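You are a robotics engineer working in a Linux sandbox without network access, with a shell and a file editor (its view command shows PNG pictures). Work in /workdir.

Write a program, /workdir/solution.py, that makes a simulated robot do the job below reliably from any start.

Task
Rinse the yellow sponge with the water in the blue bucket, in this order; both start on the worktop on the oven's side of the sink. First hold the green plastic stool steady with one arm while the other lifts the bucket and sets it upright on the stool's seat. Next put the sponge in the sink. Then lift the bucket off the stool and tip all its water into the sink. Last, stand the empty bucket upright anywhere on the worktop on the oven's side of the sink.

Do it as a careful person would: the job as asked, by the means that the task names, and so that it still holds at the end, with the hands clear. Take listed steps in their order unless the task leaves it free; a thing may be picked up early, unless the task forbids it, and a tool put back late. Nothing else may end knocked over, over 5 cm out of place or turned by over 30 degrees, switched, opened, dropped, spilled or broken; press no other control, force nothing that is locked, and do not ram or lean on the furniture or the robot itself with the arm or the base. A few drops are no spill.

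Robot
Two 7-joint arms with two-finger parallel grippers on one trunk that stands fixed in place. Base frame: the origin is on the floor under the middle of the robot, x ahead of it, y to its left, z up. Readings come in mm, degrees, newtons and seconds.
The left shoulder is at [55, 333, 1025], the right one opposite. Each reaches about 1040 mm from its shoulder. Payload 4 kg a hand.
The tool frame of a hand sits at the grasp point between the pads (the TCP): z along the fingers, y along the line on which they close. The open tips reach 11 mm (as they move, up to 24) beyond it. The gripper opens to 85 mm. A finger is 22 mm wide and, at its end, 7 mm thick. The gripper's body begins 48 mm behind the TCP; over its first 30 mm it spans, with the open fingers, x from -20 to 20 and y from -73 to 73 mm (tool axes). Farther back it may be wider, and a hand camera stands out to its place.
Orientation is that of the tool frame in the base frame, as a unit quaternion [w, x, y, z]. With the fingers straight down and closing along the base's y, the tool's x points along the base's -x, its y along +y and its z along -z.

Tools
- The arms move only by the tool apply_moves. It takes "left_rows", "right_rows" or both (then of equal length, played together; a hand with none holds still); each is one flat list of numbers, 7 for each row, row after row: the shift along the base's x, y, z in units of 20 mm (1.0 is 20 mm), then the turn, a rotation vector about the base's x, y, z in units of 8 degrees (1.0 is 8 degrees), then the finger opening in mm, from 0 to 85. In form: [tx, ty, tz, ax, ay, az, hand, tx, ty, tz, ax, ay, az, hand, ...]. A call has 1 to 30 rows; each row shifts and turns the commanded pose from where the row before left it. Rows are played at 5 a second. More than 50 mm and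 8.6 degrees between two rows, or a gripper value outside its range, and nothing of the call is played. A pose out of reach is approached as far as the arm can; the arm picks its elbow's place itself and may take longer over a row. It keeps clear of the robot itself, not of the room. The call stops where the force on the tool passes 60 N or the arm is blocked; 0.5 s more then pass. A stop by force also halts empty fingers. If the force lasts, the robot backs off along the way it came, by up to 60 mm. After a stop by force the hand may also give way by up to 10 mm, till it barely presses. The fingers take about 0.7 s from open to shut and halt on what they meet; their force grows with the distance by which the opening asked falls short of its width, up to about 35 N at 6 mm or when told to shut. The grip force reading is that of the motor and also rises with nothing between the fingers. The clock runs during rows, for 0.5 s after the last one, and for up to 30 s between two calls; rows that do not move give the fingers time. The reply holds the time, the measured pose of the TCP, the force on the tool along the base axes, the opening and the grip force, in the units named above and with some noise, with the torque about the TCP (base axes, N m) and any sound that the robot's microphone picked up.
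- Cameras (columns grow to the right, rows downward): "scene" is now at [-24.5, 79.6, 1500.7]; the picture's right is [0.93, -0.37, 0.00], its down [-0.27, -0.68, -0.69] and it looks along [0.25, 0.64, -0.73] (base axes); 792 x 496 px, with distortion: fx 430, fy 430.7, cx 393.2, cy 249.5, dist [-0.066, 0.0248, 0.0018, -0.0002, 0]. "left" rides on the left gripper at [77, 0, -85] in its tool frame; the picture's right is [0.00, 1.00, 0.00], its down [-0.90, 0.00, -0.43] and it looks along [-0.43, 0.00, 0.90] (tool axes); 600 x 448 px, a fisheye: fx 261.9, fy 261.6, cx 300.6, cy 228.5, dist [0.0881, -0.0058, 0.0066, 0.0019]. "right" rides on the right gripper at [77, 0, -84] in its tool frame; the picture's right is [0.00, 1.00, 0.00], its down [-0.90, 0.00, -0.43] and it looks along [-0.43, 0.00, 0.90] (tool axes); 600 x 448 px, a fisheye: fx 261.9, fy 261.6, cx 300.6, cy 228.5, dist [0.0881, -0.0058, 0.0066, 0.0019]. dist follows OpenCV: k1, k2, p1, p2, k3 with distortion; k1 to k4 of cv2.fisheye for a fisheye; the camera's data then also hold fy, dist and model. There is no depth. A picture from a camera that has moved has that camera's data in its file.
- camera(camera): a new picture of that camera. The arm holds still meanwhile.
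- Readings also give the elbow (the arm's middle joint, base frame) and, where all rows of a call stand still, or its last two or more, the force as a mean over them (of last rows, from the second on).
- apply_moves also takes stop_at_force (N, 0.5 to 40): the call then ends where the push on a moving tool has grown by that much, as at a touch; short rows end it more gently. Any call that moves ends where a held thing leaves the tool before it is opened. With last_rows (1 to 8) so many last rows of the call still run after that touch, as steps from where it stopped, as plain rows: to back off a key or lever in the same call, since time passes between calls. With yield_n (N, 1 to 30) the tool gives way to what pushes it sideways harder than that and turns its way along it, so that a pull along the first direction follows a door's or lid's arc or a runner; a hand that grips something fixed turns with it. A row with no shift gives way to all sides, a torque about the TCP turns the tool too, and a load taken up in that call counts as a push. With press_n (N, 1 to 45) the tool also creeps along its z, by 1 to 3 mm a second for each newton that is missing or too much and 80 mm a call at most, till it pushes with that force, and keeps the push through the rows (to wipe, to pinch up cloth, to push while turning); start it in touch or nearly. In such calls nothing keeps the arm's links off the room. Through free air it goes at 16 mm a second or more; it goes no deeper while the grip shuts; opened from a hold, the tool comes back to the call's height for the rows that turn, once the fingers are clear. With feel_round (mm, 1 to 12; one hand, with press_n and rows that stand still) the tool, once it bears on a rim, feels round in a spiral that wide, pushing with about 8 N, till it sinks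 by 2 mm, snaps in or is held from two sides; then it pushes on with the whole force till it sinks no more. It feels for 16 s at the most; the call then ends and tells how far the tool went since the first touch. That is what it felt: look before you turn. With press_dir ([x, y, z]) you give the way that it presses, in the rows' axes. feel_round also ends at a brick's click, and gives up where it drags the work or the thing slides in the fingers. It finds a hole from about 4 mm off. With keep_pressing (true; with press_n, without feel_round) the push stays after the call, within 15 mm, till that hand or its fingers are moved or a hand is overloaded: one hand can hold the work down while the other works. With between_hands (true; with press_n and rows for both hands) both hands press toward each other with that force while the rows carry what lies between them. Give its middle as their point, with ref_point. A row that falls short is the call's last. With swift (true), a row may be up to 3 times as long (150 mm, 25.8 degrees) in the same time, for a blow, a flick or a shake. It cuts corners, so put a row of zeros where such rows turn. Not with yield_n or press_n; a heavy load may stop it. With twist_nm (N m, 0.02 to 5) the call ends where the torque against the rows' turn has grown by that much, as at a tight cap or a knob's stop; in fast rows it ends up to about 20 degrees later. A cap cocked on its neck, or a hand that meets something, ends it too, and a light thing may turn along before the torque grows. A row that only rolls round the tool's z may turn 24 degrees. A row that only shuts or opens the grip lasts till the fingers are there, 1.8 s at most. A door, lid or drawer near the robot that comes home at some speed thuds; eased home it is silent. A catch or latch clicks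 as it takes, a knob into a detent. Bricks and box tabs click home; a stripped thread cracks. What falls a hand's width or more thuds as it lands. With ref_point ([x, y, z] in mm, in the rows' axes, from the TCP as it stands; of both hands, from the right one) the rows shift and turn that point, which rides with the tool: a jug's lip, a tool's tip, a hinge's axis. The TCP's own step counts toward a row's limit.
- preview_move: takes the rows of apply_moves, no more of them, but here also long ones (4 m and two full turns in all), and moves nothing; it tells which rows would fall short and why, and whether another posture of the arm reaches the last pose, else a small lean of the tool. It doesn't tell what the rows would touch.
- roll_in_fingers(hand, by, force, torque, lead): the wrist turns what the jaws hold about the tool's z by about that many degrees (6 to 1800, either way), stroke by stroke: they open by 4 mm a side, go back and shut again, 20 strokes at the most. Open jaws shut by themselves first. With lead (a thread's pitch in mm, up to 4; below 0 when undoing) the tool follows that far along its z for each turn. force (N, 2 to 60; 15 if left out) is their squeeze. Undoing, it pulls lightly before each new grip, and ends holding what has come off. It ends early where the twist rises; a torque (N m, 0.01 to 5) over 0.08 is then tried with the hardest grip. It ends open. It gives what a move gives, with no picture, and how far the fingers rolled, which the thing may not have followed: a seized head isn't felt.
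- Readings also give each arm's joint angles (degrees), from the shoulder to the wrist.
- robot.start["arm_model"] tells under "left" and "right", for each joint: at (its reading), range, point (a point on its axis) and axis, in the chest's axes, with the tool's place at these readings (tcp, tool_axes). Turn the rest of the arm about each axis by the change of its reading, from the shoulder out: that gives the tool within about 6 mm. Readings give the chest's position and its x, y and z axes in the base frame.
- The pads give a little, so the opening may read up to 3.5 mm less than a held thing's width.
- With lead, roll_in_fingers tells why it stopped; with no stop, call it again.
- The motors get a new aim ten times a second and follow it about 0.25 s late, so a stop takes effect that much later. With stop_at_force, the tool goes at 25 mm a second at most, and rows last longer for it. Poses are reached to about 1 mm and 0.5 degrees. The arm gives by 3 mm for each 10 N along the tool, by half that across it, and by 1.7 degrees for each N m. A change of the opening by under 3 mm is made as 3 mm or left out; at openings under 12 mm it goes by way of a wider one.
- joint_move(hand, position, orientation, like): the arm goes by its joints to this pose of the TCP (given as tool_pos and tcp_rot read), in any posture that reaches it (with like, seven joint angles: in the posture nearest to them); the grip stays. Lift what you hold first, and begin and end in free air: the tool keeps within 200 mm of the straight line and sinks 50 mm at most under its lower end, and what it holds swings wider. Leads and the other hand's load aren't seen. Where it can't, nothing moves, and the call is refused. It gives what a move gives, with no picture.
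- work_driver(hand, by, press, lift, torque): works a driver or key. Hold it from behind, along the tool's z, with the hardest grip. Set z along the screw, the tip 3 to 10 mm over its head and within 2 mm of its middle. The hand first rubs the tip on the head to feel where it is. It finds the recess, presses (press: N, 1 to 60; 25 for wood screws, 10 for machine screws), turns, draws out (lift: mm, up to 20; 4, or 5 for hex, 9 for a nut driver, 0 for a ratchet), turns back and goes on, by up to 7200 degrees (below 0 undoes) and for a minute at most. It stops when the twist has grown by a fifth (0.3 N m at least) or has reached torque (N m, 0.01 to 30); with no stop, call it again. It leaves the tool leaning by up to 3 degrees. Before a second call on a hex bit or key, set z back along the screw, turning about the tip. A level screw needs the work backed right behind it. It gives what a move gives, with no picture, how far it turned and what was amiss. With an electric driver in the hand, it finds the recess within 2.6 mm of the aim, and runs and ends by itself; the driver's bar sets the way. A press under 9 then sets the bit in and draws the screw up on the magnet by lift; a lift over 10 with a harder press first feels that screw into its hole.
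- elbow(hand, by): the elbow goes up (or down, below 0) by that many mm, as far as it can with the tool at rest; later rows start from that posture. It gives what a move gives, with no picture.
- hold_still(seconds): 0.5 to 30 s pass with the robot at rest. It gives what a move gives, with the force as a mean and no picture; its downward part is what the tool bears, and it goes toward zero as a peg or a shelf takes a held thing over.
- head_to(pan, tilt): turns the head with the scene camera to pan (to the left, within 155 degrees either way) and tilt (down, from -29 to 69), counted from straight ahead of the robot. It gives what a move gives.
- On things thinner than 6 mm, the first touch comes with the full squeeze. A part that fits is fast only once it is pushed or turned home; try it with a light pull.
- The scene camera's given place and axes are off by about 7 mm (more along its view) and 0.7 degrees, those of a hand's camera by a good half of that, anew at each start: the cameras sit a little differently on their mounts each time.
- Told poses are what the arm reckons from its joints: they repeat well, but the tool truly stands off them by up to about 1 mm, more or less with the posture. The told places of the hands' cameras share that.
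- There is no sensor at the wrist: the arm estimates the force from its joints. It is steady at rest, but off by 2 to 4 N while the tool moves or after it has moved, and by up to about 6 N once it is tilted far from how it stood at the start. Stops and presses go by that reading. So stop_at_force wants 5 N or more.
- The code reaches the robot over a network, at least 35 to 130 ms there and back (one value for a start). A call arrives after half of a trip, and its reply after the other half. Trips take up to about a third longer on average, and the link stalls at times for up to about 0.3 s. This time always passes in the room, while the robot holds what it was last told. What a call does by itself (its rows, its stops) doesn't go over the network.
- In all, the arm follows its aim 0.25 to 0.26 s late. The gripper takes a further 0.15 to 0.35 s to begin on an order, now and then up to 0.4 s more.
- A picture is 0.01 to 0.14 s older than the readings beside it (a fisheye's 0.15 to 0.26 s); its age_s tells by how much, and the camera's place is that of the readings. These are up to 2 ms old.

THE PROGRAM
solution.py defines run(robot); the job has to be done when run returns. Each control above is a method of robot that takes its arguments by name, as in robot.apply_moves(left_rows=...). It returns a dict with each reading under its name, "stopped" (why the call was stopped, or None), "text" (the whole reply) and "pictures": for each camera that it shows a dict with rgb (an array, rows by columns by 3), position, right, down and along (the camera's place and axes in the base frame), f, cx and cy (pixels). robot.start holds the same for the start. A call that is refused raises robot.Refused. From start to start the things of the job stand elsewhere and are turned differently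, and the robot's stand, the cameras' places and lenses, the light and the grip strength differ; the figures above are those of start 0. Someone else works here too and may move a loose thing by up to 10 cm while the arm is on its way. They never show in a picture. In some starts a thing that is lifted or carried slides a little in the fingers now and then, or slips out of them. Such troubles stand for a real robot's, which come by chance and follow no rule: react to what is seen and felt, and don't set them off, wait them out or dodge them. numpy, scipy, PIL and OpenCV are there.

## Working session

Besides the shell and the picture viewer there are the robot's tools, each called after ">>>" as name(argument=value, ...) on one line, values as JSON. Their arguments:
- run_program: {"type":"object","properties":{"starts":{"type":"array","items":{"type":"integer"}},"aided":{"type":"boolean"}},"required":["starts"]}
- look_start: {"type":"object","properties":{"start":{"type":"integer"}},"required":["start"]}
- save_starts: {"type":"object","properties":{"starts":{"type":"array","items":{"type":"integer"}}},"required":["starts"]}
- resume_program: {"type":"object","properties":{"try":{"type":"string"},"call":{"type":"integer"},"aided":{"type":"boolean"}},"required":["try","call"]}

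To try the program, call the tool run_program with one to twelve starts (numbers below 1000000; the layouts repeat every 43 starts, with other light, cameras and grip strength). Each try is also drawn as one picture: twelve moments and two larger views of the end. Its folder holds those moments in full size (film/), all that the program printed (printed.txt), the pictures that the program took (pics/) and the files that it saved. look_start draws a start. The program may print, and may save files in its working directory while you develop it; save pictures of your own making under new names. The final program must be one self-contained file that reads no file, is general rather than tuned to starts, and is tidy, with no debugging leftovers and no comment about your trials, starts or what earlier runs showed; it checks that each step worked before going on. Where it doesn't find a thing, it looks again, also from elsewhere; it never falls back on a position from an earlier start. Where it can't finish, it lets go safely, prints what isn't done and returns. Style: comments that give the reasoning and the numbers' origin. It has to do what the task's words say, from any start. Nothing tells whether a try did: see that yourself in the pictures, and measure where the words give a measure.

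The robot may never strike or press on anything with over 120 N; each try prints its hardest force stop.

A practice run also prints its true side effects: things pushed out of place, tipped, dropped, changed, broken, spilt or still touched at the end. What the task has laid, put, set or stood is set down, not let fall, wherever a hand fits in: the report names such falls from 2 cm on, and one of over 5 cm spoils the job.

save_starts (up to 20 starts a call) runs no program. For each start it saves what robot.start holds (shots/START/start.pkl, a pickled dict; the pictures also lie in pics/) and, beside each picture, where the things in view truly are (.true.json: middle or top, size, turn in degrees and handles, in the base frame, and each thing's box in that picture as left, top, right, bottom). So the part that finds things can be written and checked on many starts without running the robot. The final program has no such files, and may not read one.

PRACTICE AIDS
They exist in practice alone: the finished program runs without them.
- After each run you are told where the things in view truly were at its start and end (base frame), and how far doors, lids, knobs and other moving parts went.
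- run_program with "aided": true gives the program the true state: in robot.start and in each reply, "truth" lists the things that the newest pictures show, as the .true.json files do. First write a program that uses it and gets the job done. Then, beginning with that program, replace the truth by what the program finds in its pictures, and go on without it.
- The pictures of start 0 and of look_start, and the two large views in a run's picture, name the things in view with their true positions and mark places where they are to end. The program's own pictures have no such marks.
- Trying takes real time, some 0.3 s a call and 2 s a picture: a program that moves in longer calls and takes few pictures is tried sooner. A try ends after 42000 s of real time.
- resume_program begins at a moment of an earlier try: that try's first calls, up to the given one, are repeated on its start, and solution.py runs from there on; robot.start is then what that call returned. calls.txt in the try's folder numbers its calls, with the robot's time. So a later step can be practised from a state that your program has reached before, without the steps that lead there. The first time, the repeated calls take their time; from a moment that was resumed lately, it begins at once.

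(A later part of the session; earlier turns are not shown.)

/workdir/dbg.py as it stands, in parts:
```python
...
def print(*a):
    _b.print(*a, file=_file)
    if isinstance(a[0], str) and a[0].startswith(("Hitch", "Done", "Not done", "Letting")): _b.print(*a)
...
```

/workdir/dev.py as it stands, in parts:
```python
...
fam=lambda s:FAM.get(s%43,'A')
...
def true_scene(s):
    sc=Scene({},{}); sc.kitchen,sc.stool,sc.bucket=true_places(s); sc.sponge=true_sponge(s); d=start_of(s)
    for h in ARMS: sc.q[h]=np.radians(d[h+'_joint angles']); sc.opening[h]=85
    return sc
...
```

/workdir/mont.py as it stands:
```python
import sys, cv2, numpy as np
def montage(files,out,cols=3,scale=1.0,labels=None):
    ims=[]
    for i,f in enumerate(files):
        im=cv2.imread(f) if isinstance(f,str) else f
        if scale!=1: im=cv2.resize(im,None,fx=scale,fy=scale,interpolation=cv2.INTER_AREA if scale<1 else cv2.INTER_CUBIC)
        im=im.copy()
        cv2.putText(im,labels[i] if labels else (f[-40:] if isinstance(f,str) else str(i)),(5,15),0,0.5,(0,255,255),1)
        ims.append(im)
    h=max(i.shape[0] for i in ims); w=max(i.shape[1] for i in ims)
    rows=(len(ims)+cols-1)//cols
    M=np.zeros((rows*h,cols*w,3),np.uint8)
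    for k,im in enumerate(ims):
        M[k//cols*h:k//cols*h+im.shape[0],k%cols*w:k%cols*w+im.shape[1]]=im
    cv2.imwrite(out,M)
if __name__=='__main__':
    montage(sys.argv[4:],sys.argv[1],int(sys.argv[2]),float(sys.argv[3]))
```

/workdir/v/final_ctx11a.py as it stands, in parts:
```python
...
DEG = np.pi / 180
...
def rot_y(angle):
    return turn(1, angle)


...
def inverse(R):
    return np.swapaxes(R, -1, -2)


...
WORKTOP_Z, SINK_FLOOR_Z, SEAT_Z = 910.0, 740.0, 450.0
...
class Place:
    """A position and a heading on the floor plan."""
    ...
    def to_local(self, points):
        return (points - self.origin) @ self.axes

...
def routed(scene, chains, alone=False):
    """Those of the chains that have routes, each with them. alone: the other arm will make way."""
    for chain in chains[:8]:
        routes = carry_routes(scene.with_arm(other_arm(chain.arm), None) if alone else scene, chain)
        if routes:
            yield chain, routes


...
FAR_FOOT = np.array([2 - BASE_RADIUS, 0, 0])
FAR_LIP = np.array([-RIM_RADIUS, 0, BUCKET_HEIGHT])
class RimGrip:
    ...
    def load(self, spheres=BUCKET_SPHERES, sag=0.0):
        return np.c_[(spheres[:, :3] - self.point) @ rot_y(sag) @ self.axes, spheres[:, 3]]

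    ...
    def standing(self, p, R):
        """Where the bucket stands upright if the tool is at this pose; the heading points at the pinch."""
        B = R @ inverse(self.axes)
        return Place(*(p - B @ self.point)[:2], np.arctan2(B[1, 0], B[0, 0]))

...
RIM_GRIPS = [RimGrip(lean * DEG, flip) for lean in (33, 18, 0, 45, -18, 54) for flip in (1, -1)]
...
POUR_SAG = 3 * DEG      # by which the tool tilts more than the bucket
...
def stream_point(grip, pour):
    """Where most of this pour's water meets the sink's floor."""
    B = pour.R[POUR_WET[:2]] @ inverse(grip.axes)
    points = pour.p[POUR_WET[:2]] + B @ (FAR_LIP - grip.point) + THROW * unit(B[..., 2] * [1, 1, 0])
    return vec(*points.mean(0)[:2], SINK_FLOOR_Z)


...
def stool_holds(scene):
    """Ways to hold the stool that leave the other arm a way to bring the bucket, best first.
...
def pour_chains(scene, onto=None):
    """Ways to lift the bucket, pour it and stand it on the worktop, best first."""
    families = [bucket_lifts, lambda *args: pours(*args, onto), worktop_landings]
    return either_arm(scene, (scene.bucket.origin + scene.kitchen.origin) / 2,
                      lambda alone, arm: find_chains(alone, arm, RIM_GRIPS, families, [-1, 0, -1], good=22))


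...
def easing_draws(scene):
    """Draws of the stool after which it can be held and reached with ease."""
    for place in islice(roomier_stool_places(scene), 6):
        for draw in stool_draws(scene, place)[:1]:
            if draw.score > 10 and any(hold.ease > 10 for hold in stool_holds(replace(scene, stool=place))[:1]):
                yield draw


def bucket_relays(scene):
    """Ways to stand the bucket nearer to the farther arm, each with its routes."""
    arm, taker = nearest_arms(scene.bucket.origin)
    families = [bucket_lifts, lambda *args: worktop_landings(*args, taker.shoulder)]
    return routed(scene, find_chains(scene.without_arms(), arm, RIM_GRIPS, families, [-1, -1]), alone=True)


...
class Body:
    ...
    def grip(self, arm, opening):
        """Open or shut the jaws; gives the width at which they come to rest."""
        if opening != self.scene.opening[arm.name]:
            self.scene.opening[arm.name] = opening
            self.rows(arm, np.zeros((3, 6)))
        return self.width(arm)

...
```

>>> run_program(starts=[279,322,295,286,289,265,276,278,290,296,300,272])

```text
start 279: the program ran to its end; ended at 717 s after 262 calls; force stops 0; side effects: none; picture: runs/036_start279/film.png
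truly, at the start (base frame, mm): plastic stool middle [6.0, 578.0, 225.0], turned -104.0 degrees; bucket middle [580.0, 631.0, 1042.0], turned -92.0 degrees; green stool seat top [6.0, 578.0, 450.0], turned -104.0 degrees; sponge middle [806.0, 749.0, 926.0]; sink bowl inside top [593.0, 128.0, 740.0], turned -90.0 degrees; sink bowl middle [594.0, 128.0, 752.0], turned -90.0 degrees; bucket handle middle [447.0, 637.0, 1148.0], turned to 93.0 degrees (shut 93.0, open -93.0); tap spout middle [750.0, 128.0, 1182.0], turned to 0.0 degrees (shut 0.0, open 60.0); tap lever middle [828.0, 69.0, 982.0], turned to -0.0 degrees (shut 0.0, open 40.0)
truly, at the end (base frame, mm): plastic stool middle [1.0, 573.0, 225.0], turned -105.0 degrees; bucket middle [519.0, 576.0, 1042.0], turned -136.0 degrees; green stool seat top [1.0, 573.0, 450.0], turned -105.0 degrees; sink bowl inside top [593.0, 128.0, 740.0], turned -90.0 degrees; sink bowl middle [594.0, 128.0, 752.0], turned -90.0 degrees
truly, parts that move: bucket handle turns from 93 (shut) to -93 (open) degrees: 93 at the start, 80.2 to 93 on the way, 93 at the end; tap spout turns from 0 (shut) to 60 (open) degrees: 0 at the start, 0 to 0 on the way, 0 at the end; tap lever turns from 0 (shut) to 40 (open) degrees: -0 at the start, -0 to -0 on the way, -0 at the end; kitchen scale tare button slides from 0 (shut) to 2 (open) mm: -0 at the start, -0 to -0 on the way, -0 at the end; top baking unit drawer slides from 0 (shut) to 475 (open) mm: 0 at the start, 0 to 0 on the way, 0 at the end; left baking unit sink cupboard door turns from 0 (shut) to 94 (open) degrees: 0 at the start, 0 to 0 on the way, 0 at the end; second baking unit drawer slides from 0 (shut) to 475 (open) mm: 0 at the start, 0 to 0 on the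 way, 0 at the end; right baking unit sink cupboard door turns from 0 (shut) to 94 (open) degrees: 0 at the start, 0 to 0 on the way, 0 at the end
Done.

start 322: the program ran to its end; ended at 728 s after 257 calls; force stops 0; side effects: none; picture: runs/036_start322/film.png
truly, at the start (base frame, mm): plastic stool middle [6.0, 578.0, 225.0], turned -104.0 degrees; bucket middle [580.0, 631.0, 1042.0], turned -92.0 degrees; green stool seat top [6.0, 578.0, 450.0], turned -104.0 degrees; sponge middle [806.0, 749.0, 926.0]; sink bowl inside top [593.0, 128.0, 740.0], turned -90.0 degrees; sink bowl middle [594.0, 128.0, 752.0], turned -90.0 degrees; bucket handle middle [447.0, 637.0, 1148.0], turned to 93.0 degrees (shut 93.0, open -93.0); tap spout middle [750.0, 128.0, 1182.0], turned to 0.0 degrees (shut 0.0, open 60.0); tap lever middle [828.0, 69.0, 982.0], turned to -0.0 degrees (shut 0.0, open 40.0)
truly, at the end (base frame, mm): plastic stool middle [1.0, 569.0, 225.0], turned -106.0 degrees; bucket middle [568.0, 589.0, 1042.0], turned -118.0 degrees; green stool seat top [1.0, 569.0, 450.0], turned -106.0 degrees; sink bowl inside top [593.0, 128.0, 740.0], turned -90.0 degrees; sink bowl middle [594.0, 128.0, 752.0], turned -90.0 degrees
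truly, parts that move: bucket handle turns from 93 (shut) to -93 (open) degrees: 93 at the start, 84.2 to 93 on the way, 93 at the end; tap spout turns from 0 (shut) to 60 (open) degrees: 0 at the start, 0 to 0 on the way, 0 at the end; tap lever turns from 0 (shut) to 40 (open) degrees: -0 at the start, -0 to -0 on the way, -0 at the end; kitchen scale tare button slides from 0 (shut) to 2 (open) mm: -0 at the start, -0 to -0 on the way, -0 at the end; top baking unit drawer slides from 0 (shut) to 475 (open) mm: 0 at the start, 0 to 0 on the way, 0 at the end; bottom deck oven temperature dial turns from 0 (shut) to 270 (open) degrees: -0 at the start, -0 to -0 on the way, -0 at the end; second baking unit drawer slides from 0 (shut) to 475 (open) mm: 0 at the start, 0 to 0 on the way, 0 at the end; left baking unit sink cupboard door turns from 0 (shut) to 94 (open) degrees: 0 at the start, 0 to 0 on the way, 0 at the end
Done.

start 295: the program ran to its end; ended at 755 s after 268 calls; force stops 0; side effects: none; picture: runs/036_start295/film.png
truly, at the start (base frame, mm): plastic stool middle [35.0, 604.0, 225.0], turned -162.0 degrees; bucket middle [449.0, 583.0, 1042.0], turned 32.0 degrees; green stool seat top [35.0, 604.0, 450.0], turned -162.0 degrees; sponge middle [725.0, 751.0, 926.0]; sink bowl inside top [543.0, 178.0, 740.0], turned -90.0 degrees; sink bowl middle [545.0, 178.0, 752.0], turned -90.0 degrees; bucket handle middle [519.0, 470.0, 1148.0], turned to 93.0 degrees (shut 93.0, open -93.0); tap spout middle [700.0, 178.0, 1182.0], turned to 0.0 degrees (shut 0.0, open 60.0)
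truly, at the end (base frame, mm): plastic stool middle [6.0, 615.0, 225.0], turned -156.0 degrees; bucket middle [503.0, 626.0, 1042.0], turned 102.0 degrees; green stool seat top [6.0, 615.0, 450.0], turned -156.0 degrees; sink bowl inside top [543.0, 178.0, 740.0], turned -90.0 degrees; sink bowl middle [545.0, 178.0, 752.0], turned -90.0 degrees; left baking unit sink cupboard door middle [277.0, 372.0, 443.0], turned to 0.0 degrees (shut 0.0, open 94.0)
truly, parts that move: bucket handle turns from 93 (shut) to -93 (open) degrees: 93 at the start, 87.9 to 93 on the way, 93 at the end; tap spout turns from 0 (shut) to 60 (open) degrees: 0 at the start, 0 to 0 on the way, 0 at the end; kitchen scale tare button slides from 0 (shut) to 2 (open) mm: -0 at the start, -0 to -0 on the way, -0 at the end; top baking unit drawer slides from 0 (shut) to 475 (open) mm: 0 at the start, 0 to 0 on the way, 0 at the end; left baking unit sink cupboard door turns from 0 (shut) to 94 (open) degrees: 0 at the start, 0 to 0 on the way, 0 at the end; tap lever turns from 0 (shut) to 40 (open) degrees: -0 at the start, -0 to -0 on the way, -0 at the end; second baking unit drawer slides from 0 (shut) to 475 (open) mm: 0 at the start, 0 to 0 on the way, 0 at the end; right baking unit sink cupboard door turns from 0 (shut) to 94 (open) degrees: 0 at the start, 0 to 0 on the way, 0 at the end
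Hitch: the stool is not back in its place.
Done.

start 286: the program ran to its end; ended at 510 s after 211 calls; force stops 0; side effects: none; picture: runs/036_start286/film.png
truly, at the start (base frame, mm): plastic stool middle [316.0, -356.0, 225.0], turned -130.0 degrees; bucket middle [739.0, 205.0, 1042.0], turned 176.0 degrees; green stool seat top [316.0, -356.0, 450.0], turned -130.0 degrees; sponge middle [1007.0, -43.0, 926.0]; sink bowl middle [895.0, -372.0, 752.0], turned -90.0 degrees; bucket handle middle [748.0, 337.0, 1148.0], turned to 93.0 degrees (shut 93.0, open -93.0)
truly, at the end (base frame, mm): plastic stool middle [313.0, -355.0, 225.0], turned -129.0 degrees; bucket middle [728.0, 45.0, 1042.0], turned 172.0 degrees; green stool seat top [313.0, -355.0, 450.0], turned -129.0 degrees; sink bowl inside top [893.0, -372.0, 740.0], turned -90.0 degrees; sink bowl middle [895.0, -372.0, 752.0], turned -90.0 degrees; left baking unit worktop top [888.0, 256.0, 910.0], turned -90.0 degrees; bucket handle middle [746.0, 177.0, 1148.0], turned to 93.0 degrees (shut 93.0, open -93.0); tap spout middle [1050.0, -372.0, 1182.0], turned to 0.0 degrees (shut 0.0, open 60.0)
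truly, parts that move: bucket handle turns from 93 (shut) to -93 (open) degrees: 93 at the start, 87.9 to 93 on the way, 93 at the end; kitchen scale tare button slides from 0 (shut) to 2 (open) mm: -0 at the start, -0 to -0 on the way, -0 at the end; right baking unit sink cupboard door turns from 0 (shut) to 94 (open) degrees: 0 at the start, 0 to 0 on the way, 0 at the end; left baking unit sink cupboard door turns from 0 (shut) to 94 (open) degrees: 0 at the start, 0 to 0 on the way, 0 at the end; tap spout turns from 0 (shut) to 60 (open) degrees: 0 at the start, 0 to 0 on the way, 0 at the end; tap lever turns from 0 (shut) to 40 (open) degrees: -0 at the start, -0 to -0 on the way, -0 at the end; top baking unit drawer slides from 0 (shut) to 475 (open) mm: 0 at the start, 0 to 0 on the way, 0 at the end; left baking unit cupboard door turns from 0 (shut) to 94 (open) degrees: 0 at the start, 0 to 0 on the way, 0 at the end
Done.

start 289: the program ran to its end; ended at 420 s after 160 calls; force stops 0; side effects: none; picture: runs/036_start289/film.png
truly, at the start (base frame, mm): plastic stool middle [-4.0, 621.0, 225.0], turned -127.0 degrees; bucket middle [449.0, 616.0, 1042.0], turned 176.0 degrees; green stool seat top [-4.0, 621.0, 450.0], turned -127.0 degrees; sponge middle [879.0, 634.0, 926.0]; sink bowl inside top [643.0, 178.0, 740.0], turned -90.0 degrees; sink bowl middle [645.0, 178.0, 752.0], turned -90.0 degrees; bucket handle middle [457.0, 748.0, 1148.0], turned to 93.0 degrees (shut 93.0, open -93.0); tap spout middle [800.0, 178.0, 1182.0], turned to 0.0 degrees (shut 0.0, open 60.0)
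truly, at the end (base frame, mm): plastic stool middle [-5.0, 624.0, 225.0], turned -127.0 degrees; bucket middle [522.0, 640.0, 1042.0], turned -127.0 degrees; green stool seat top [-5.0, 624.0, 450.0], turned -127.0 degrees; sink bowl inside top [643.0, 178.0, 740.0], turned -90.0 degrees; sink bowl middle [645.0, 178.0, 752.0], turned -90.0 degrees; bucket handle middle [416.0, 720.0, 1148.0], turned to 93.0 degrees (shut 93.0, open -93.0); left baking unit sink cupboard door middle [377.0, 372.0, 443.0], turned to 0.0 degrees (shut 0.0, open 94.0)
truly, parts that move: bucket handle turns from 93 (shut) to -93 (open) degrees: 93 at the start, 80.5 to 93 on the way, 93 at the end; tap spout turns from 0 (shut) to 60 (open) degrees: 0 at the start, 0 to 0 on the way, 0 at the end; kitchen scale tare button slides from 0 (shut) to 2 (open) mm: -0 at the start, -0 to -0 on the way, -0 at the end; left baking unit sink cupboard door turns from 0 (shut) to 94 (open) degrees: 0 at the start, 0 to 0 on the way, 0 at the end; top baking unit drawer slides from 0 (shut) to 475 (open) mm: 0 at the start, 0 to 0 on the way, 0 at the end; bottom deck oven temperature dial turns from 0 (shut) to 270 (open) degrees: -0 at the start, -0 to -0 on the way, -0 at the end; second baking unit drawer slides from 0 (shut) to 475 (open) mm: 0 at the start, 0 to 0 on the way, 0 at the end; top deck oven temperature dial turns from 0 (shut) to 270 (open) degrees: -0 at the start, -0 to -0 on the way, -0 at the end
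Done.

start 265: the program ran to its end; ended at 395 s after 167 calls; force stops 0; side effects: none; picture: runs/036_start265/film.png
truly, at the start (base frame, mm): plastic stool middle [494.0, 69.0, 225.0], turned 163.0 degrees; bucket middle [374.0, 592.0, 1042.0], turned 179.0 degrees; green stool seat top [494.0, 69.0, 450.0], turned 163.0 degrees; sponge middle [197.0, 1034.0, 926.0]; sink bowl middle [772.0, 794.0, 752.0], turned 0.0 degrees; left baking unit worktop top [144.0, 788.0, 910.0], turned 0.0 degrees; bucket handle middle [377.0, 725.0, 1148.0], turned to 93.0 degrees (shut 93.0, open -93.0)
truly, at the end (base frame, mm): plastic stool middle [487.0, 69.0, 225.0], turned 166.0 degrees; bucket middle [377.0, 796.0, 1042.0], turned -96.0 degrees; green stool seat top [487.0, 69.0, 450.0], turned 166.0 degrees; sink bowl inside top [772.0, 793.0, 740.0], turned 0.0 degrees; sink bowl middle [772.0, 794.0, 752.0], turned 0.0 degrees; bucket handle middle [244.0, 809.0, 1148.0], turned to 93.0 degrees (shut 93.0, open -93.0)
truly, parts that move: bucket handle turns from 93 (shut) to -93 (open) degrees: 93 at the start, 93 to 93 on the way, 93 at the end; left baking unit sink cupboard door turns from 0 (shut) to 94 (open) degrees: 0 at the start, 0 to 0 on the way, 0 at the end; tap spout turns from 0 (shut) to 60 (open) degrees: 0 at the start, 0 to 0 on the way, 0 at the end; tap lever turns from 0 (shut) to 40 (open) degrees: -0 at the start, -0 to -0 on the way, -0 at the end; top baking unit drawer slides from 0 (shut) to 475 (open) mm: 0 at the start, 0 to 0 on the way, 0 at the end; second baking unit drawer slides from 0 (shut) to 475 (open) mm: 0 at the start, 0 to 0 on the way, 0 at the end; kitchen scale tare button slides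 from 0 (shut) to 2 (open) mm: -0 at the start, -0 to -0 on the way, -0 at the end
Done.

start 276: the program ran to its end; ended at 378 s after 152 calls; force stops 0; side effects: none; picture: runs/036_start276/film.png
truly, at the start (base frame, mm): plastic stool middle [397.0, -169.0, 225.0], turned 69.0 degrees; bucket middle [476.0, 517.0, 1042.0], turned 109.0 degrees; green stool seat top [397.0, -169.0, 450.0], turned 69.0 degrees; sink bowl inside top [895.0, 227.0, 740.0], turned -45.0 degrees; sink bowl middle [896.0, 228.0, 752.0], turned -45.0 degrees; bucket handle middle [601.0, 561.0, 1148.0], turned to 93.0 degrees (shut 93.0, open -93.0); kitchen scale tare button middle [169.0, 643.0, 929.0], slid to -0.0 (shut 0.0, open 2.0); top baking unit drawer middle [375.0, 650.0, 787.0], slid to 0.0 (shut 0.0, open 475.0)
truly, at the end (base frame, mm): plastic stool middle [380.0, -176.0, 225.0], turned 74.0 degrees; bucket middle [543.0, 500.0, 1042.0], turned 145.0 degrees; sink bowl inside top [895.0, 227.0, 740.0], turned -45.0 degrees; sink bowl middle [896.0, 228.0, 752.0], turned -45.0 degrees; left baking unit worktop top [447.0, 668.0, 910.0], turned -45.0 degrees; bucket handle middle [620.0, 609.0, 1148.0], turned to 93.0 degrees (shut 93.0, open -93.0)
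truly, parts that move: bucket handle turns from 93 (shut) to -93 (open) degrees: 93 at the start, 78.8 to 93 on the way, 93 at the end; kitchen scale tare button slides from 0 (shut) to 2 (open) mm: -0 at the start, -0 to -0 on the way, -0 at the end; top baking unit drawer slides from 0 (shut) to 475 (open) mm: 0 at the start, 0 to 0 on the way, 0 at the end; left baking unit sink cupboard door turns from 0 (shut) to 94 (open) degrees: 0 at the start, 0 to 0 on the way, 0 at the end; tap spout turns from 0 (shut) to 60 (open) degrees: 0 at the start, 0 to 0 on the way, 0 at the end; right baking unit sink cupboard door turns from 0 (shut) to 94 (open) degrees: 0 at the start, 0 to 0 on the way, 0 at the end; second baking unit drawer slides from 0 (shut) to 475 (open) mm: 0 at the start, 0 to 0 on the way, 0 at the end; tap lever turns from 0 (shut) to 40 (open) degrees: -0 at the start, -0 to -0 on the way, -0 at the end
Done.

start 278: the program ran to its end; ended at 411 s after 165 calls; force stops 0; side effects: spilled 9 ml or g; picture: runs/036_start278/film.png
truly, at the start (base frame, mm): plastic stool middle [467.0, -308.0, 225.0], turned -65.0 degrees; bucket middle [583.0, 385.0, 1042.0], turned 102.0 degrees; green stool seat top [467.0, -308.0, 450.0], turned -65.0 degrees; sponge middle [675.0, 682.0, 926.0]; sink bowl inside top [965.0, 156.0, 740.0], turned -45.0 degrees; sink bowl middle [966.0, 157.0, 752.0], turned -45.0 degrees; left baking unit worktop top [517.0, 597.0, 910.0], turned -45.0 degrees; bucket handle middle [713.0, 413.0, 1148.0], turned to 93.0 degrees (shut 93.0, open -93.0); kitchen scale tare button middle [211.0, 487.0, 929.0], slid to -0.0 (shut 0.0, open 2.0); kitchen scale middle [233.0, 587.0, 919.0], turned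 -45.0 degrees; steel mixing bowl middle [438.0, 764.0, 965.0], turned 135.0 degrees; top baking unit drawer middle [446.0, 579.0, 787.0], slid to 0.0 (shut 0.0, open 475.0)
truly, at the end (base frame, mm): plastic stool middle [452.0, -305.0, 225.0], turned -60.0 degrees; bucket middle [545.0, 389.0, 1042.0], turned 123.0 degrees; green stool seat top [452.0, -305.0, 450.0], turned -60.0 degrees; sink bowl inside top [965.0, 156.0, 740.0], turned -45.0 degrees; sink bowl middle [966.0, 157.0, 752.0], turned -45.0 degrees; left baking unit worktop top [517.0, 597.0, 910.0], turned -45.0 degrees; bucket handle middle [657.0, 460.0, 1148.0], turned to 93.0 degrees (shut 93.0, open -93.0)
truly, parts that move: bucket handle turns from 93 (shut) to -93 (open) degrees: 93 at the start, 75.3 to 93 on the way, 93 at the end; kitchen scale tare button slides from 0 (shut) to 2 (open) mm: -0 at the start, -0 to -0 on the way, -0 at the end; top baking unit drawer slides from 0 (shut) to 475 (open) mm: 0 at the start, 0 to 0 on the way, 0 at the end; left baking unit sink cupboard door turns from 0 (shut) to 94 (open) degrees: 0 at the start, 0 to 0 on the way, 0 at the end; tap spout turns from 0 (shut) to 60 (open) degrees: 0 at the start, 0 to 0 on the way, 0 at the end; second baking unit drawer slides from 0 (shut) to 475 (open) mm: 0 at the start, 0 to 0 on the way, 0 at the end; tap lever turns from 0 (shut) to 40 (open) degrees: -0 at the start, -0 to -0 on the way, -0 at the end
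Done.

start 290: the program ran to its end; ended at 377 s after 149 calls; force stops 0; side effects: none; picture: runs/036_start290/film.png
truly, at the start (base frame, mm): plastic stool middle [558.0, 320.0, 225.0], turned -1.0 degrees; bucket middle [238.0, 737.0, 1042.0], turned 96.0 degrees; green stool seat top [558.0, 320.0, 450.0], turned -1.0 degrees; sink bowl inside top [622.0, 793.0, 740.0], turned 0.0 degrees; sink bowl middle [622.0, 794.0, 752.0], turned 0.0 degrees; left baking unit worktop top [-6.0, 788.0, 910.0], turned 0.0 degrees
truly, at the end (base frame, mm): plastic stool middle [554.0, 314.0, 225.0], turned -2.0 degrees; bucket middle [205.0, 707.0, 1042.0], turned 159.0 degrees; green stool seat top [554.0, 314.0, 450.0], turned -2.0 degrees; sink bowl inside top [622.0, 793.0, 740.0], turned 0.0 degrees; sink bowl middle [622.0, 794.0, 752.0], turned 0.0 degrees; left baking unit worktop top [-6.0, 788.0, 910.0], turned 0.0 degrees; left baking unit sink cupboard door middle [428.0, 527.0, 443.0], turned to 0.0 degrees (shut 0.0, open 94.0)
truly, parts that move: tap spout turns from 0 (shut) to 60 (open) degrees: 0 at the start, 0 to 0 on the way, 0 at the end; bucket handle turns from 93 (shut) to -93 (open) degrees: 93 at the start, 75.7 to 93 on the way, 93 at the end; right baking unit sink cupboard door turns from 0 (shut) to 94 (open) degrees: 0 at the start, 0 to 0 on the way, 0 at the end; left baking unit sink cupboard door turns from 0 (shut) to 94 (open) degrees: 0 at the start, 0 to 0 on the way, 0 at the end; kitchen scale tare button slides from 0 (shut) to 2 (open) mm: -0 at the start, -0 to -0 on the way, -0 at the end; top baking unit drawer slides from 0 (shut) to 475 (open) mm: 0 at the start, 0 to 0 on the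 way, 0 at the end; tap lever turns from 0 (shut) to 40 (open) degrees: -0 at the start, -0 to -0 on the way, -0 at the end
Done.

start 296: the program ran to its end; ended at 367 s after 149 calls; force stops 0; side effects: none; picture: runs/036_start296/film.png
truly, at the start (base frame, mm): plastic stool middle [468.0, -195.0, 225.0], turned 6.0 degrees; bucket middle [558.0, 483.0, 1042.0], turned 129.0 degrees; green stool seat top [468.0, -195.0, 450.0], turned 6.0 degrees; sponge middle [566.0, 769.0, 926.0]; sink bowl inside top [895.0, 227.0, 740.0], turned -45.0 degrees; sink bowl middle [896.0, 228.0, 752.0], turned -45.0 degrees; left baking unit worktop top [447.0, 668.0, 910.0], turned -45.0 degrees; kitchen scale tare button middle [156.0, 573.0, 929.0], slid to -0.0 (shut 0.0, open 2.0); kitchen scale middle [177.0, 672.0, 919.0], turned -45.0 degrees; top baking unit drawer middle [375.0, 650.0, 787.0], slid to 0.0 (shut 0.0, open 475.0); steel mixing bowl middle [383.0, 849.0, 965.0], turned 135.0 degrees
truly, at the end (base frame, mm): plastic stool middle [477.0, -201.0, 225.0], turned 4.0 degrees; bucket middle [590.0, 544.0, 1042.0], turned 172.0 degrees; green stool seat top [477.0, -201.0, 450.0], turned 4.0 degrees; sink bowl inside top [895.0, 227.0, 740.0], turned -45.0 degrees; sink bowl middle [896.0, 228.0, 752.0], turned -45.0 degrees; left baking unit worktop top [447.0, 668.0, 910.0], turned -45.0 degrees; bucket handle middle [608.0, 675.0, 1148.0], turned to 93.0 degrees (shut 93.0, open -93.0)
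truly, parts that move: kitchen scale tare button slides from 0 (shut) to 2 (open) mm: -0 at the start, -0 to -0 on the way, -0 at the end; top baking unit drawer slides from 0 (shut) to 475 (open) mm: 0 at the start, 0 to 0 on the way, 0 at the end; bucket handle turns from 93 (shut) to -93 (open) degrees: 93 at the start, 78.1 to 93 on the way, 93 at the end; right baking unit sink cupboard door turns from 0 (shut) to 94 (open) degrees: 0 at the start, 0 to 0 on the way, 0 at the end; tap spout turns from 0 (shut) to 60 (open) degrees: 0 at the start, 0 to 0 on the way, 0 at the end; left baking unit sink cupboard door turns from 0 (shut) to 94 (open) degrees: 0 at the start, 0 to 0 on the way, 0 at the end; tap lever turns from 0 (shut) to 40 (open) degrees: -0 at the start, -0 to -0 on the way, -0 at the end; second baking unit drawer slides from 0 (shut) to 475 (open) mm: 0 at the start, 0 to 0 on the way, 0 at the end
Done.

start 300: the program ran to its end; ended at 410 s after 164 calls; force stops 0; side effects: none; picture: runs/036_start300/film.png
truly, at the start (base frame, mm): plastic stool middle [494.0, -62.0, 225.0], turned -42.0 degrees; bucket middle [492.0, 387.0, 1042.0], turned 15.0 degrees; green stool seat top [494.0, -62.0, 450.0], turned -42.0 degrees; sink bowl inside top [965.0, 156.0, 740.0], turned -45.0 degrees; sink bowl middle [966.0, 157.0, 752.0], turned -45.0 degrees; left baking unit worktop top [517.0, 597.0, 910.0], turned -45.0 degrees; bucket handle middle [527.0, 259.0, 1148.0], turned to 93.0 degrees (shut 93.0, open -93.0); kitchen scale tare button middle [292.0, 568.0, 929.0], slid to -0.0 (shut 0.0, open 2.0); kitchen scale middle [314.0, 668.0, 919.0], turned -45.0 degrees; top baking unit drawer middle [446.0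, 579.0, 787.0], slid to 0.0 (shut 0.0, open 475.0)
truly, at the end (base frame, mm): plastic stool middle [475.0, -65.0, 225.0], turned -38.0 degrees; bucket middle [562.0, 347.0, 1042.0], turned 124.0 degrees; green stool seat top [475.0, -65.0, 450.0], turned -38.0 degrees; sink bowl inside top [965.0, 156.0, 740.0], turned -45.0 degrees; sink bowl middle [966.0, 157.0, 752.0], turned -45.0 degrees; left baking unit worktop top [517.0, 597.0, 910.0], turned -45.0 degrees; bucket handle middle [672.0, 421.0, 1148.0], turned to 93.0 degrees (shut 93.0, open -93.0)
truly, parts that move: bucket handle turns from 93 (shut) to -93 (open) degrees: 93 at the start, 70.6 to 93 on the way, 93 at the end; kitchen scale tare button slides from 0 (shut) to 2 (open) mm: -0 at the start, -0 to -0 on the way, -0 at the end; top baking unit drawer slides from 0 (shut) to 475 (open) mm: 0 at the start, 0 to 0 on the way, 0 at the end; left baking unit sink cupboard door turns from 0 (shut) to 94 (open) degrees: 0 at the start, 0 to 0 on the way, 0 at the end; right baking unit sink cupboard door turns from 0 (shut) to 94 (open) degrees: 0 at the start, 0 to 0 on the way, 0 at the end; tap spout turns from 0 (shut) to 60 (open) degrees: 0 at the start, 0 to 0 on the way, 0 at the end; tap lever turns from 0 (shut) to 40 (open) degrees: -0 at the start, -0 to -0 on the way, -0 at the end; second baking unit drawer slides from 0 (shut) to 475 (open) mm: 0 at the start, 0 to 0 on the way, 0 at the end
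Done.

start 272: the program ran to its end; ended at 401 s after 169 calls; force stops 0; side effects: none; picture: runs/036_start272/film.png
truly, at the start (base frame, mm): plastic stool middle [482.0, 108.0, 225.0], turned 128.0 degrees; bucket middle [342.0, 600.0, 1042.0], turned 94.0 degrees; green stool seat top [482.0, 108.0, 450.0], turned 128.0 degrees; sink bowl inside top [772.0, 793.0, 740.0], turned 0.0 degrees; sink bowl middle [772.0, 794.0, 752.0], turned 0.0 degrees; bucket handle middle [475.0, 608.0, 1148.0], turned to 93.0 degrees (shut 93.0, open -93.0); kitchen scale tare button middle [85.0, 574.0, 929.0], slid to -0.0 (shut 0.0, open 2.0)
truly, at the end (base frame, mm): plastic stool middle [478.0, 109.0, 225.0], turned 129.0 degrees; bucket middle [358.0, 746.0, 1042.0], turned -160.0 degrees; green stool seat top [478.0, 109.0, 450.0], turned 129.0 degrees; sink bowl inside top [772.0, 793.0, 740.0], turned 0.0 degrees; sink bowl middle [772.0, 794.0, 752.0], turned 0.0 degrees; bucket handle middle [313.0, 871.0, 1148.0], turned to 93.0 degrees (shut 93.0, open -93.0)
truly, parts that move: bucket handle turns from 93 (shut) to -93 (open) degrees: 93 at the start, 82.5 to 93 on the way, 93 at the end; kitchen scale tare button slides from 0 (shut) to 2 (open) mm: -0 at the start, -0 to -0 on the way, -0 at the end; left baking unit sink cupboard door turns from 0 (shut) to 94 (open) degrees: 0 at the start, 0 to 0 on the way, 0 at the end; top baking unit drawer slides from 0 (shut) to 475 (open) mm: 0 at the start, 0 to 0 on the way, 0 at the end; second baking unit drawer slides from 0 (shut) to 475 (open) mm: 0 at the start, 0 to 0 on the way, 0 at the end; tap spout turns from 0 (shut) to 60 (open) degrees: 0 at the start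, 0 to 0 on the way, 0 at the end; tap lever turns from 0 (shut) to 40 (open) degrees: -0 at the start, -0 to -0 on the way, -0 at the end
Done.
```

```bash
cd /workdir; ls runs/036_start278 runs/036_start278/pics runs/036_start278/film; sed -n 105,170p runs/036_start278/calls.txt | cut -c1-200
```

```text
runs/036_start278:
calls.txt
film
film.png
pics
printed.txt
solution.py

runs/036_start278/film:
00_0s.png
01_11s.png
02_39s.png
03_67s.png
04_84s.png
05_111s.png
06_134s.png
07_184s.png
08_221s.png
09_296s.png
10_348s.png
11_411s.png

runs/036_start278/pics:
000_left.json
000_left.png
000_right.json
000_right.png
000_scene.json
000_scene.png
004_scene.json
004_scene.png
008_scene.json
008_scene.png
012_left.json
012_left.png
016_right.json
016_right.png
025_left.json
025_left.png
036_left.json
036_left.png
074_right.json
074_right.png
077_scene.json
077_scene.png
084_left.json
084_left.png
094_left.json
094_left.png
107_left.json
107_left.png
111_left.json
111_left.png
117_left.json
117_left.png
120_left.json
120_left.png
132_left.json
132_left.png
135_right.json
135_right.png
143_left.json
143_left.png
200_left.json
200_left.png
105 270.1 s joint_move
106 271.1 s hold_still
107 271.2 s camera
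108 295.8 s joint_move
109 297.3 s apply_moves
110 299.8 s joint_move
111 305.8 s joint_move
112 307.7 s joint_move
113 308.8 s hold_still
114 308.9 s camera
115 309.7 s apply_moves
116 313.7 s apply_moves
117 315.9 s apply_moves
118 318.4 s apply_moves
119 320.2 s apply_moves
120 321.6 s apply_moves
121 322.8 s hold_still
122 325.0 s apply_moves
123 326.0 s apply_moves
124 328.8 s joint_move
125 330.7 s joint_move
126 331.9 s hold_still
127 333.2 s joint_move
128 334.4 s hold_still
129 335.9 s joint_move
130 337.1 s hold_still
131 338.5 s joint_move
132 339.7 s hold_still
133 341.0 s joint_move
134 342.2 s hold_still
135 345.3 s hold_still
136 348.3 s hold_still
137 349.4 s joint_move
138 350.6 s hold_still
139 353.7 s hold_still
140 356.8 s hold_still
141 359.9 s hold_still
142 361.3 s joint_move
143 362.4 s hold_still
144 365.5 s hold_still
145 367.7 s joint_move
146 368.8 s hold_still
147 371.9 s hold_still
148 373.4 s joint_move
149 375.7 s joint_move
150 377.3 s joint_move
151 378.7 s joint_move
152 380.7 s joint_move
153 384.9 s joint_move
154 386.1 s hold_still
155 388.8 s apply_moves
156 393.4 s apply_moves
157 398.3 s apply_moves
158 399.9 s apply_moves
159 400.9 s apply_moves
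160 403.8 s apply_moves
161 405.6 s apply_moves
162 407.2 s apply_moves
163 410.1 s joint_move
164 411.1 s hold_still
165 411.2 s camera
```

View /workdir/runs/036_start278/film.png

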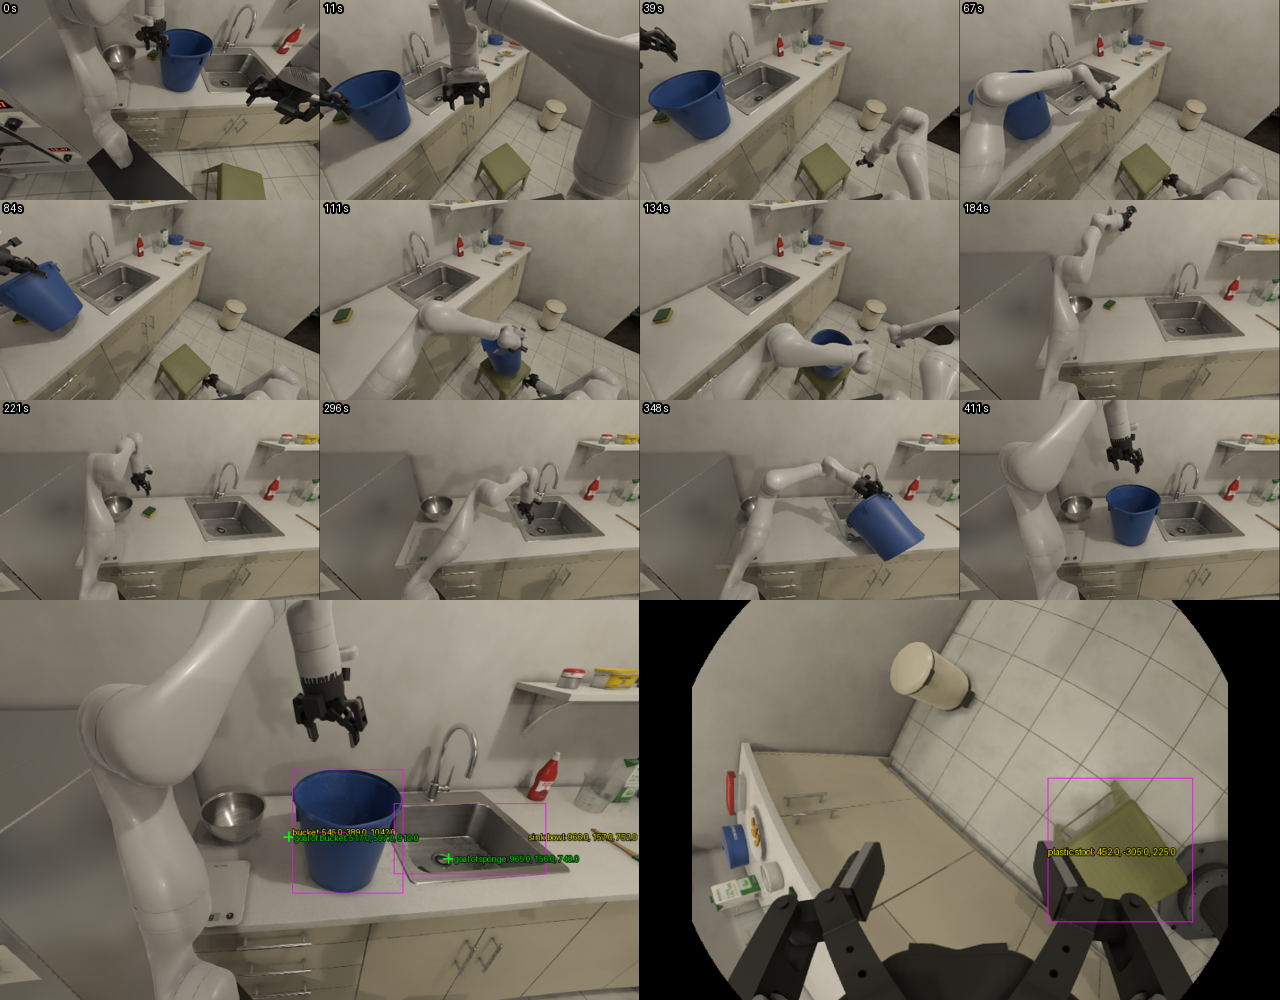

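```bash
cd /workdir && python3 - <<'EOF'
import cv2,numpy as np
from mont import montage
d='runs/036_start278/'
a=cv2.imread(d+'film/10_348s.png')[150:430,380:720]; b=cv2.imread(d+'film/11_411s.png')[150:430,380:720]; c=cv2.imread(d+'film/08_221s.png')[150:430,380:720]
r=lambda i:cv2.resize(i,None,fx=2,fy=2,interpolation=cv2.INTER_CUBIC)
montage([r(a),r(b),cv2.imread(d+'pics/200_left.png'),cv2.imread(d+'pics/132_left.png')],'v/s278.png',2,1,['348','411','last','sponge'])
EOF
ls runs/036_start278/film/*.json 2>/dev/null | head -2
```

```text
(no output)
```

View /workdir/v/s278.png

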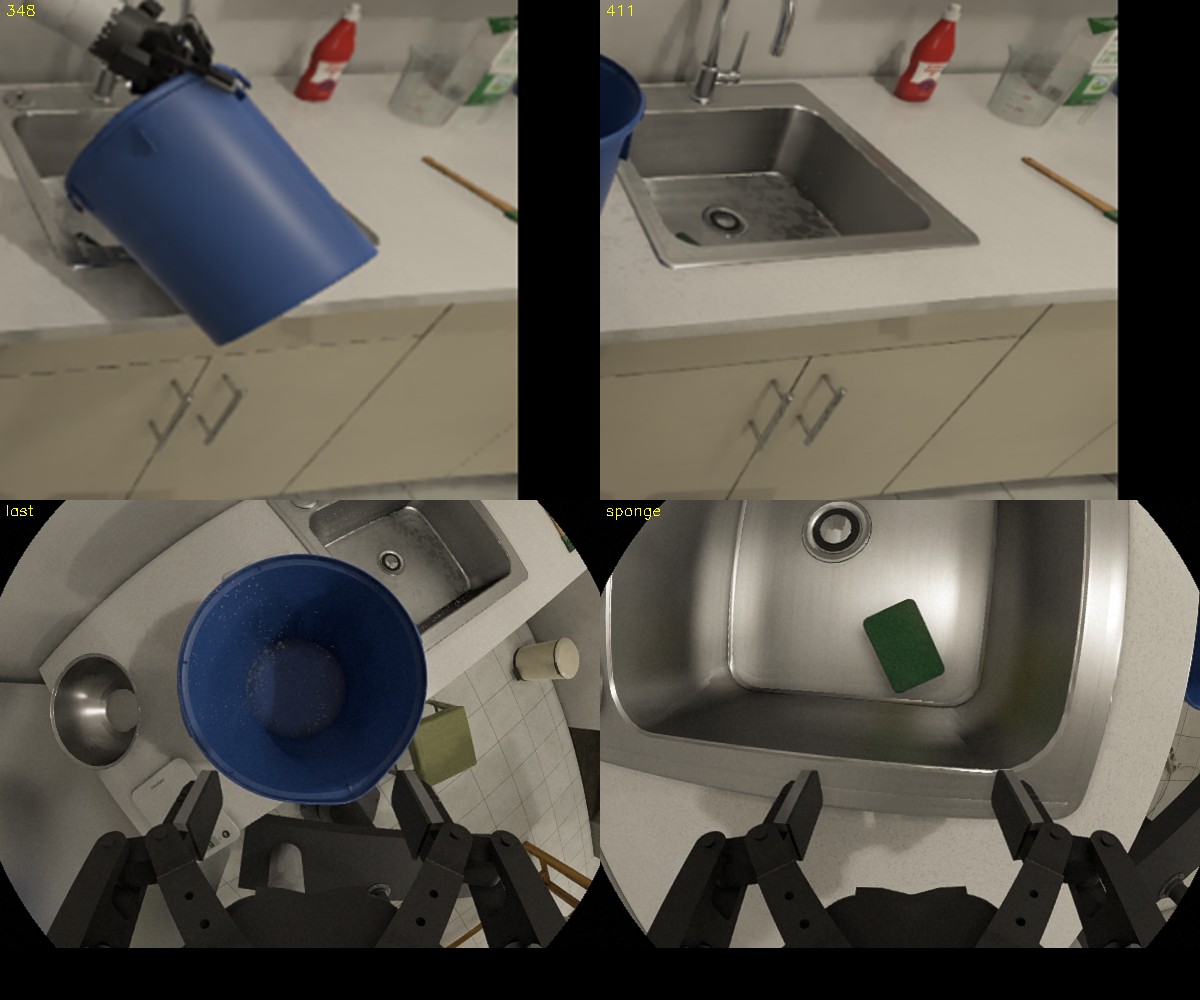

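```bash
cd /workdir && export OMP_NUM_THREADS=1 && python3 - <<'EOF'
import cv2,numpy as np
from mont import montage
d='runs/036_start278/'
r=lambda f:cv2.resize(cv2.imread(d+'film/'+f)[215:335,330:480],None,fx=4,fy=4,interpolation=cv2.INTER_CUBIC)
montage([r('08_221s.png'),r('10_348s.png'),r('11_411s.png')],'v/s278.png',3,1,['221','348','411'])
EOF
cat > t42.py <<'EOF'
from dev import *
import sys
for s in map(int,sys.argv[1:]):
    f='/tmp/sc%d.pkl'%s; sc=true_scene(s); sc.bare_from=min(-610,sc.kitchen.to_local(sc.bucket.origin)[0]-140)
    try: st,bu=pickle.load(open(f,'rb')); sc.stool,sc.bucket=Place(*st),Place(*bu)
    except FileNotFoundError:
        H=stool_holds(sc)
        for k in range(2):
            if H and H[0].ease>0: break
            d=next(easing_draws(sc),None)
            if d: m=d.stroke.p[3]-d.stroke.p[2]; sc.stool=Place(*(sc.stool.origin+m)[:2],sc.stool.yaw); H=stool_holds(sc)
            elif not H: c,r=next(bucket_relays(sc)); a,b=(c.grip.standing(k.p[1],k.R[1]) for k in c.strokes); sc.bucket=Place(*b.origin[:2],sc.bucket.yaw+b.yaw-a.yaw); H=stool_holds(sc)
        c=H[0].chain; a,b=c.strokes; g=c.grip
        P=g.standing(b.p[1],b.R[1]); sc.bucket=Place(*P.origin[:2],sc.bucket.yaw+P.yaw-g.standing(a.p[1],a.R[1]).yaw)
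        pickle.dump([(*map(float,x.origin[:2]),float(x.yaw)) for x in (sc.stool,sc.bucket)],open(f,'wb'))
    sc.bucket_z=SEAT_Z; t=time.time()
    for c,r in routed(sc,pour_chains(replace(sc,sponge=None)),alone=True):
        P=c.strokes[1]; g=c.grip; B=P.R@inverse(g.axes)@rot_y(POUR_SAG); K=sc.kitchen
        lip=K.to_local(P.p+B@(FAR_LIP-g.point)); foot=K.to_local(P.p+B@(FAR_FOOT-g.point)); d=lip[4]-foot[4]
        print(s,fam(s),c.arm.name,'sc %d grip %d'%(c.score,RIM_GRIPS.index(g)),'rooms',[round(k.room) for k in c.strokes],[round(k.score) for k in c.strokes],'dir %d'%(np.arctan2(d[1],d[0])/DEG),'lip',lip[3,:2],lip[4,:2],lip[5,:2],lip[7,:2],'foot',foot[4,:2],'aim',K.to_local(stream_point(g,P))[:2],'sh',K.to_local(c.arm.shoulder)[:2],'%.0fs'%(time.time()-t),flush=True); break
    else: print(s,'NO POUR')
EOF
(timeout 570 python3 t42.py 20 9 10 16 18 0 3 7 14 31 2 29 > /tmp/a.txt &  timeout 570 python3 t42.py 42 23 24 35 38 6 11 12 32 15 28 > /tmp/b.txt; wait); cat /tmp/a.txt /tmp/b.txt
```

```text
20 D left sc 14 grip 0 rooms [40, 28, 40] [38, 16, 39] dir 113 lip [-118. -136.] [-130. -108.] [-142.  -81.] [-143.  -81.] foot [ -23. -350.] aim [-143.  -79.] sh [-763. -517.] 17s
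9 D left sc 23 grip 0 rooms [40, 37, 40] [38, 26, 40] dir 107 lip [-135. -136.] [-143. -107.] [-152.  -78.] [-152.  -78.] foot [ -65. -360.] aim [-153.  -77.] sh [-663. -518.] 27s
10 D left sc 19 grip 0 rooms [40, 32, 40] [38, 23, 39] dir 117 lip [-111. -135.] [-125. -109.] [-139.  -82.] [-137.  -81.] foot [  -1. -342.] aim [-140.  -81.] sh [-663. -518.] 21s
16 D left sc 24 grip 0 rooms [40, 37, 40] [37, 29, 39] dir 108 lip [-133. -136.] [-142. -107.] [-152.  -79.] [-152.  -79.] foot [ -58. -358.] aim [-152.  -77.] sh [-663. -518.] 20s
18 D left sc 17 grip 0 rooms [40, 34, 40] [38, 21, 39] dir 97 lip [-141. -135.] [-144. -105.] [-148.  -75.] [-151.  -76.] foot [-110. -367.] aim [-149.  -74.] sh [-663. -518.] 19s
0 A left sc 24 grip 0 rooms [40, 40, 40] [38, 30, 38] dir 105 lip [ -60. -135.] [ -68. -106.] [-75. -77.] [-74. -76.] foot [   1. -361.] aim [-76. -75.] sh [-562. -463.] 27s
3 A left sc 25 grip 0 rooms [40, 40, 40] [31, 31, 38] dir 85 lip [-156. -128.] [-154.  -98.] [-152.  -68.] [-155.  -68.] foot [-173. -362.] aim [-151.  -66.] sh [-612. -463.] 25s
7 A left sc 26 grip 0 rooms [40, 40, 40] [39, 31, 39] dir 92 lip [-151. -133.] [-152. -104.] [-153.  -74.] [-156.  -74.] foot [-143. -368.] aim [-154.  -72.] sh [-712. -463.] 21s
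14 A left sc 25 grip 0 rooms [40, 39, 40] [37, 30, 39] dir 117 lip [-112. -135.] [-126. -109.] [-140.  -82.] [-136.  -81.] foot [  -6. -344.] aim [-140.  -81.] sh [-712. -463.] 19s
31 B left sc 23 grip 0 rooms [40, 40, 40] [39, 30, 40] dir 141 lip [  61. -132.] [  38. -114.] [ 14. -95.] [ 15. -94.] foot [ 244. -279.] aim [ 13. -94.] sh [-152. -583.] 28s
2 C right sc 29 grip 1 rooms [40, 40, 40] [39, 34, 39] dir 19 lip [-159. -109.] [-131.  -99.] [-102.  -89.] [-102.  -92.] foot [-380. -187.] aim [-101.  -88.] sh [-292. -683.] 4s
29 E right sc 30 grip 1 rooms [40, 40, 40] [38, 36, 39] dir 9 lip [-116.  -97.] [-86. -92.] [-57. -87.] [-58. -83.] foot [-347. -137.] aim [-55. -87.] sh [  68. -563.] 5s
42 D left sc 11 grip 0 rooms [33, 24, 40] [13, 14, 40] dir 109 lip [-117. -136.] [-127. -107.] [-138.  -79.] [-139.  -80.] foot [ -38. -356.] aim [-138.  -78.] sh [-763. -517.] 17s
23 D left sc 20 grip 0 rooms [40, 35, 40] [36, 25, 39] dir 98 lip [-140. -135.] [-145. -106.] [-149.  -76.] [-151.  -77.] foot [-107. -367.] aim [-149.  -74.] sh [-663. -518.] 19s
24 D left sc 2 grip 1 rooms [40, 8, 40] [39, -1, 40] dir -40 lip [-181.  -33.] [-158.  -52.] [-135.  -71.] [-136.  -72.] foot [-360.  118.] aim [-134.  -72.] sh [-763. -517.] 19s
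35 D left sc 13 grip 0 rooms [40, 24, 40] [38, 14, 39] dir 115 lip [-111. -136.] [-124. -109.] [-138.  -82.] [-138.  -82.] foot [  -9. -347.] aim [-138.  -81.] sh [-713. -567.] 18s
38 D left sc 18 grip 0 rooms [40, 28, 40] [32, 21, 39] dir 110 lip [  -4. -135.] [ -15. -107.] [-26. -79.] [-28. -80.] foot [  78. -355.] aim [-26. -77.] sh [-663. -518.] 20s
6 A left sc 21 grip 0 rooms [40, 38, 40] [28, 28, 39] dir 141 lip [ -41. -134.] [ -65. -115.] [-88. -97.] [-81. -92.] foot [ 143. -279.] aim [-89. -96.] sh [-612. -513.] 22s
11 A left sc 14 grip 0 rooms [40, 31, 40] [38, 17, 39] dir 111 lip [-123. -137.] [-134. -109.] [-145.  -82.] [-146.  -82.] foot [ -37. -355.] aim [-146.  -80.] sh [-762. -513.] 19s
12 A left sc 27 grip 0 rooms [40, 40, 40] [37, 32, 39] dir 116 lip [ -37. -135.] [ -51. -108.] [-64. -82.] [-61. -80.] foot [  69. -344.] aim [-65. -80.] sh [-612. -463.] 24s
32 A left sc 25 grip 1 rooms [40, 40, 40] [37, 29, 38] dir -13 lip [-177.  -90.] [-148.  -97.] [-119. -104.] [-119. -104.] foot [-405.  -35.] aim [-117. -105.] sh [-562. -463.] 5s
15 B left sc 23 grip 1 rooms [40, 40, 40] [28, 33, 40] dir 5 lip [-151. -102.] [-121. -100.] [-92. -97.] [-92. -97.] foot [-385. -124.] aim [-90. -97.] sh [  -2. -633.] 5s
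28 C right sc -5 grip 6 rooms [9, 40, 32] [8, 33, 24] dir 137 lip [ 106. -130.] [  84. -110.] [ 62. -90.] [ 60. -93.] foot [ 279. -289.] aim [ 61. -89.] sh [ -42. -833.] 18s
```

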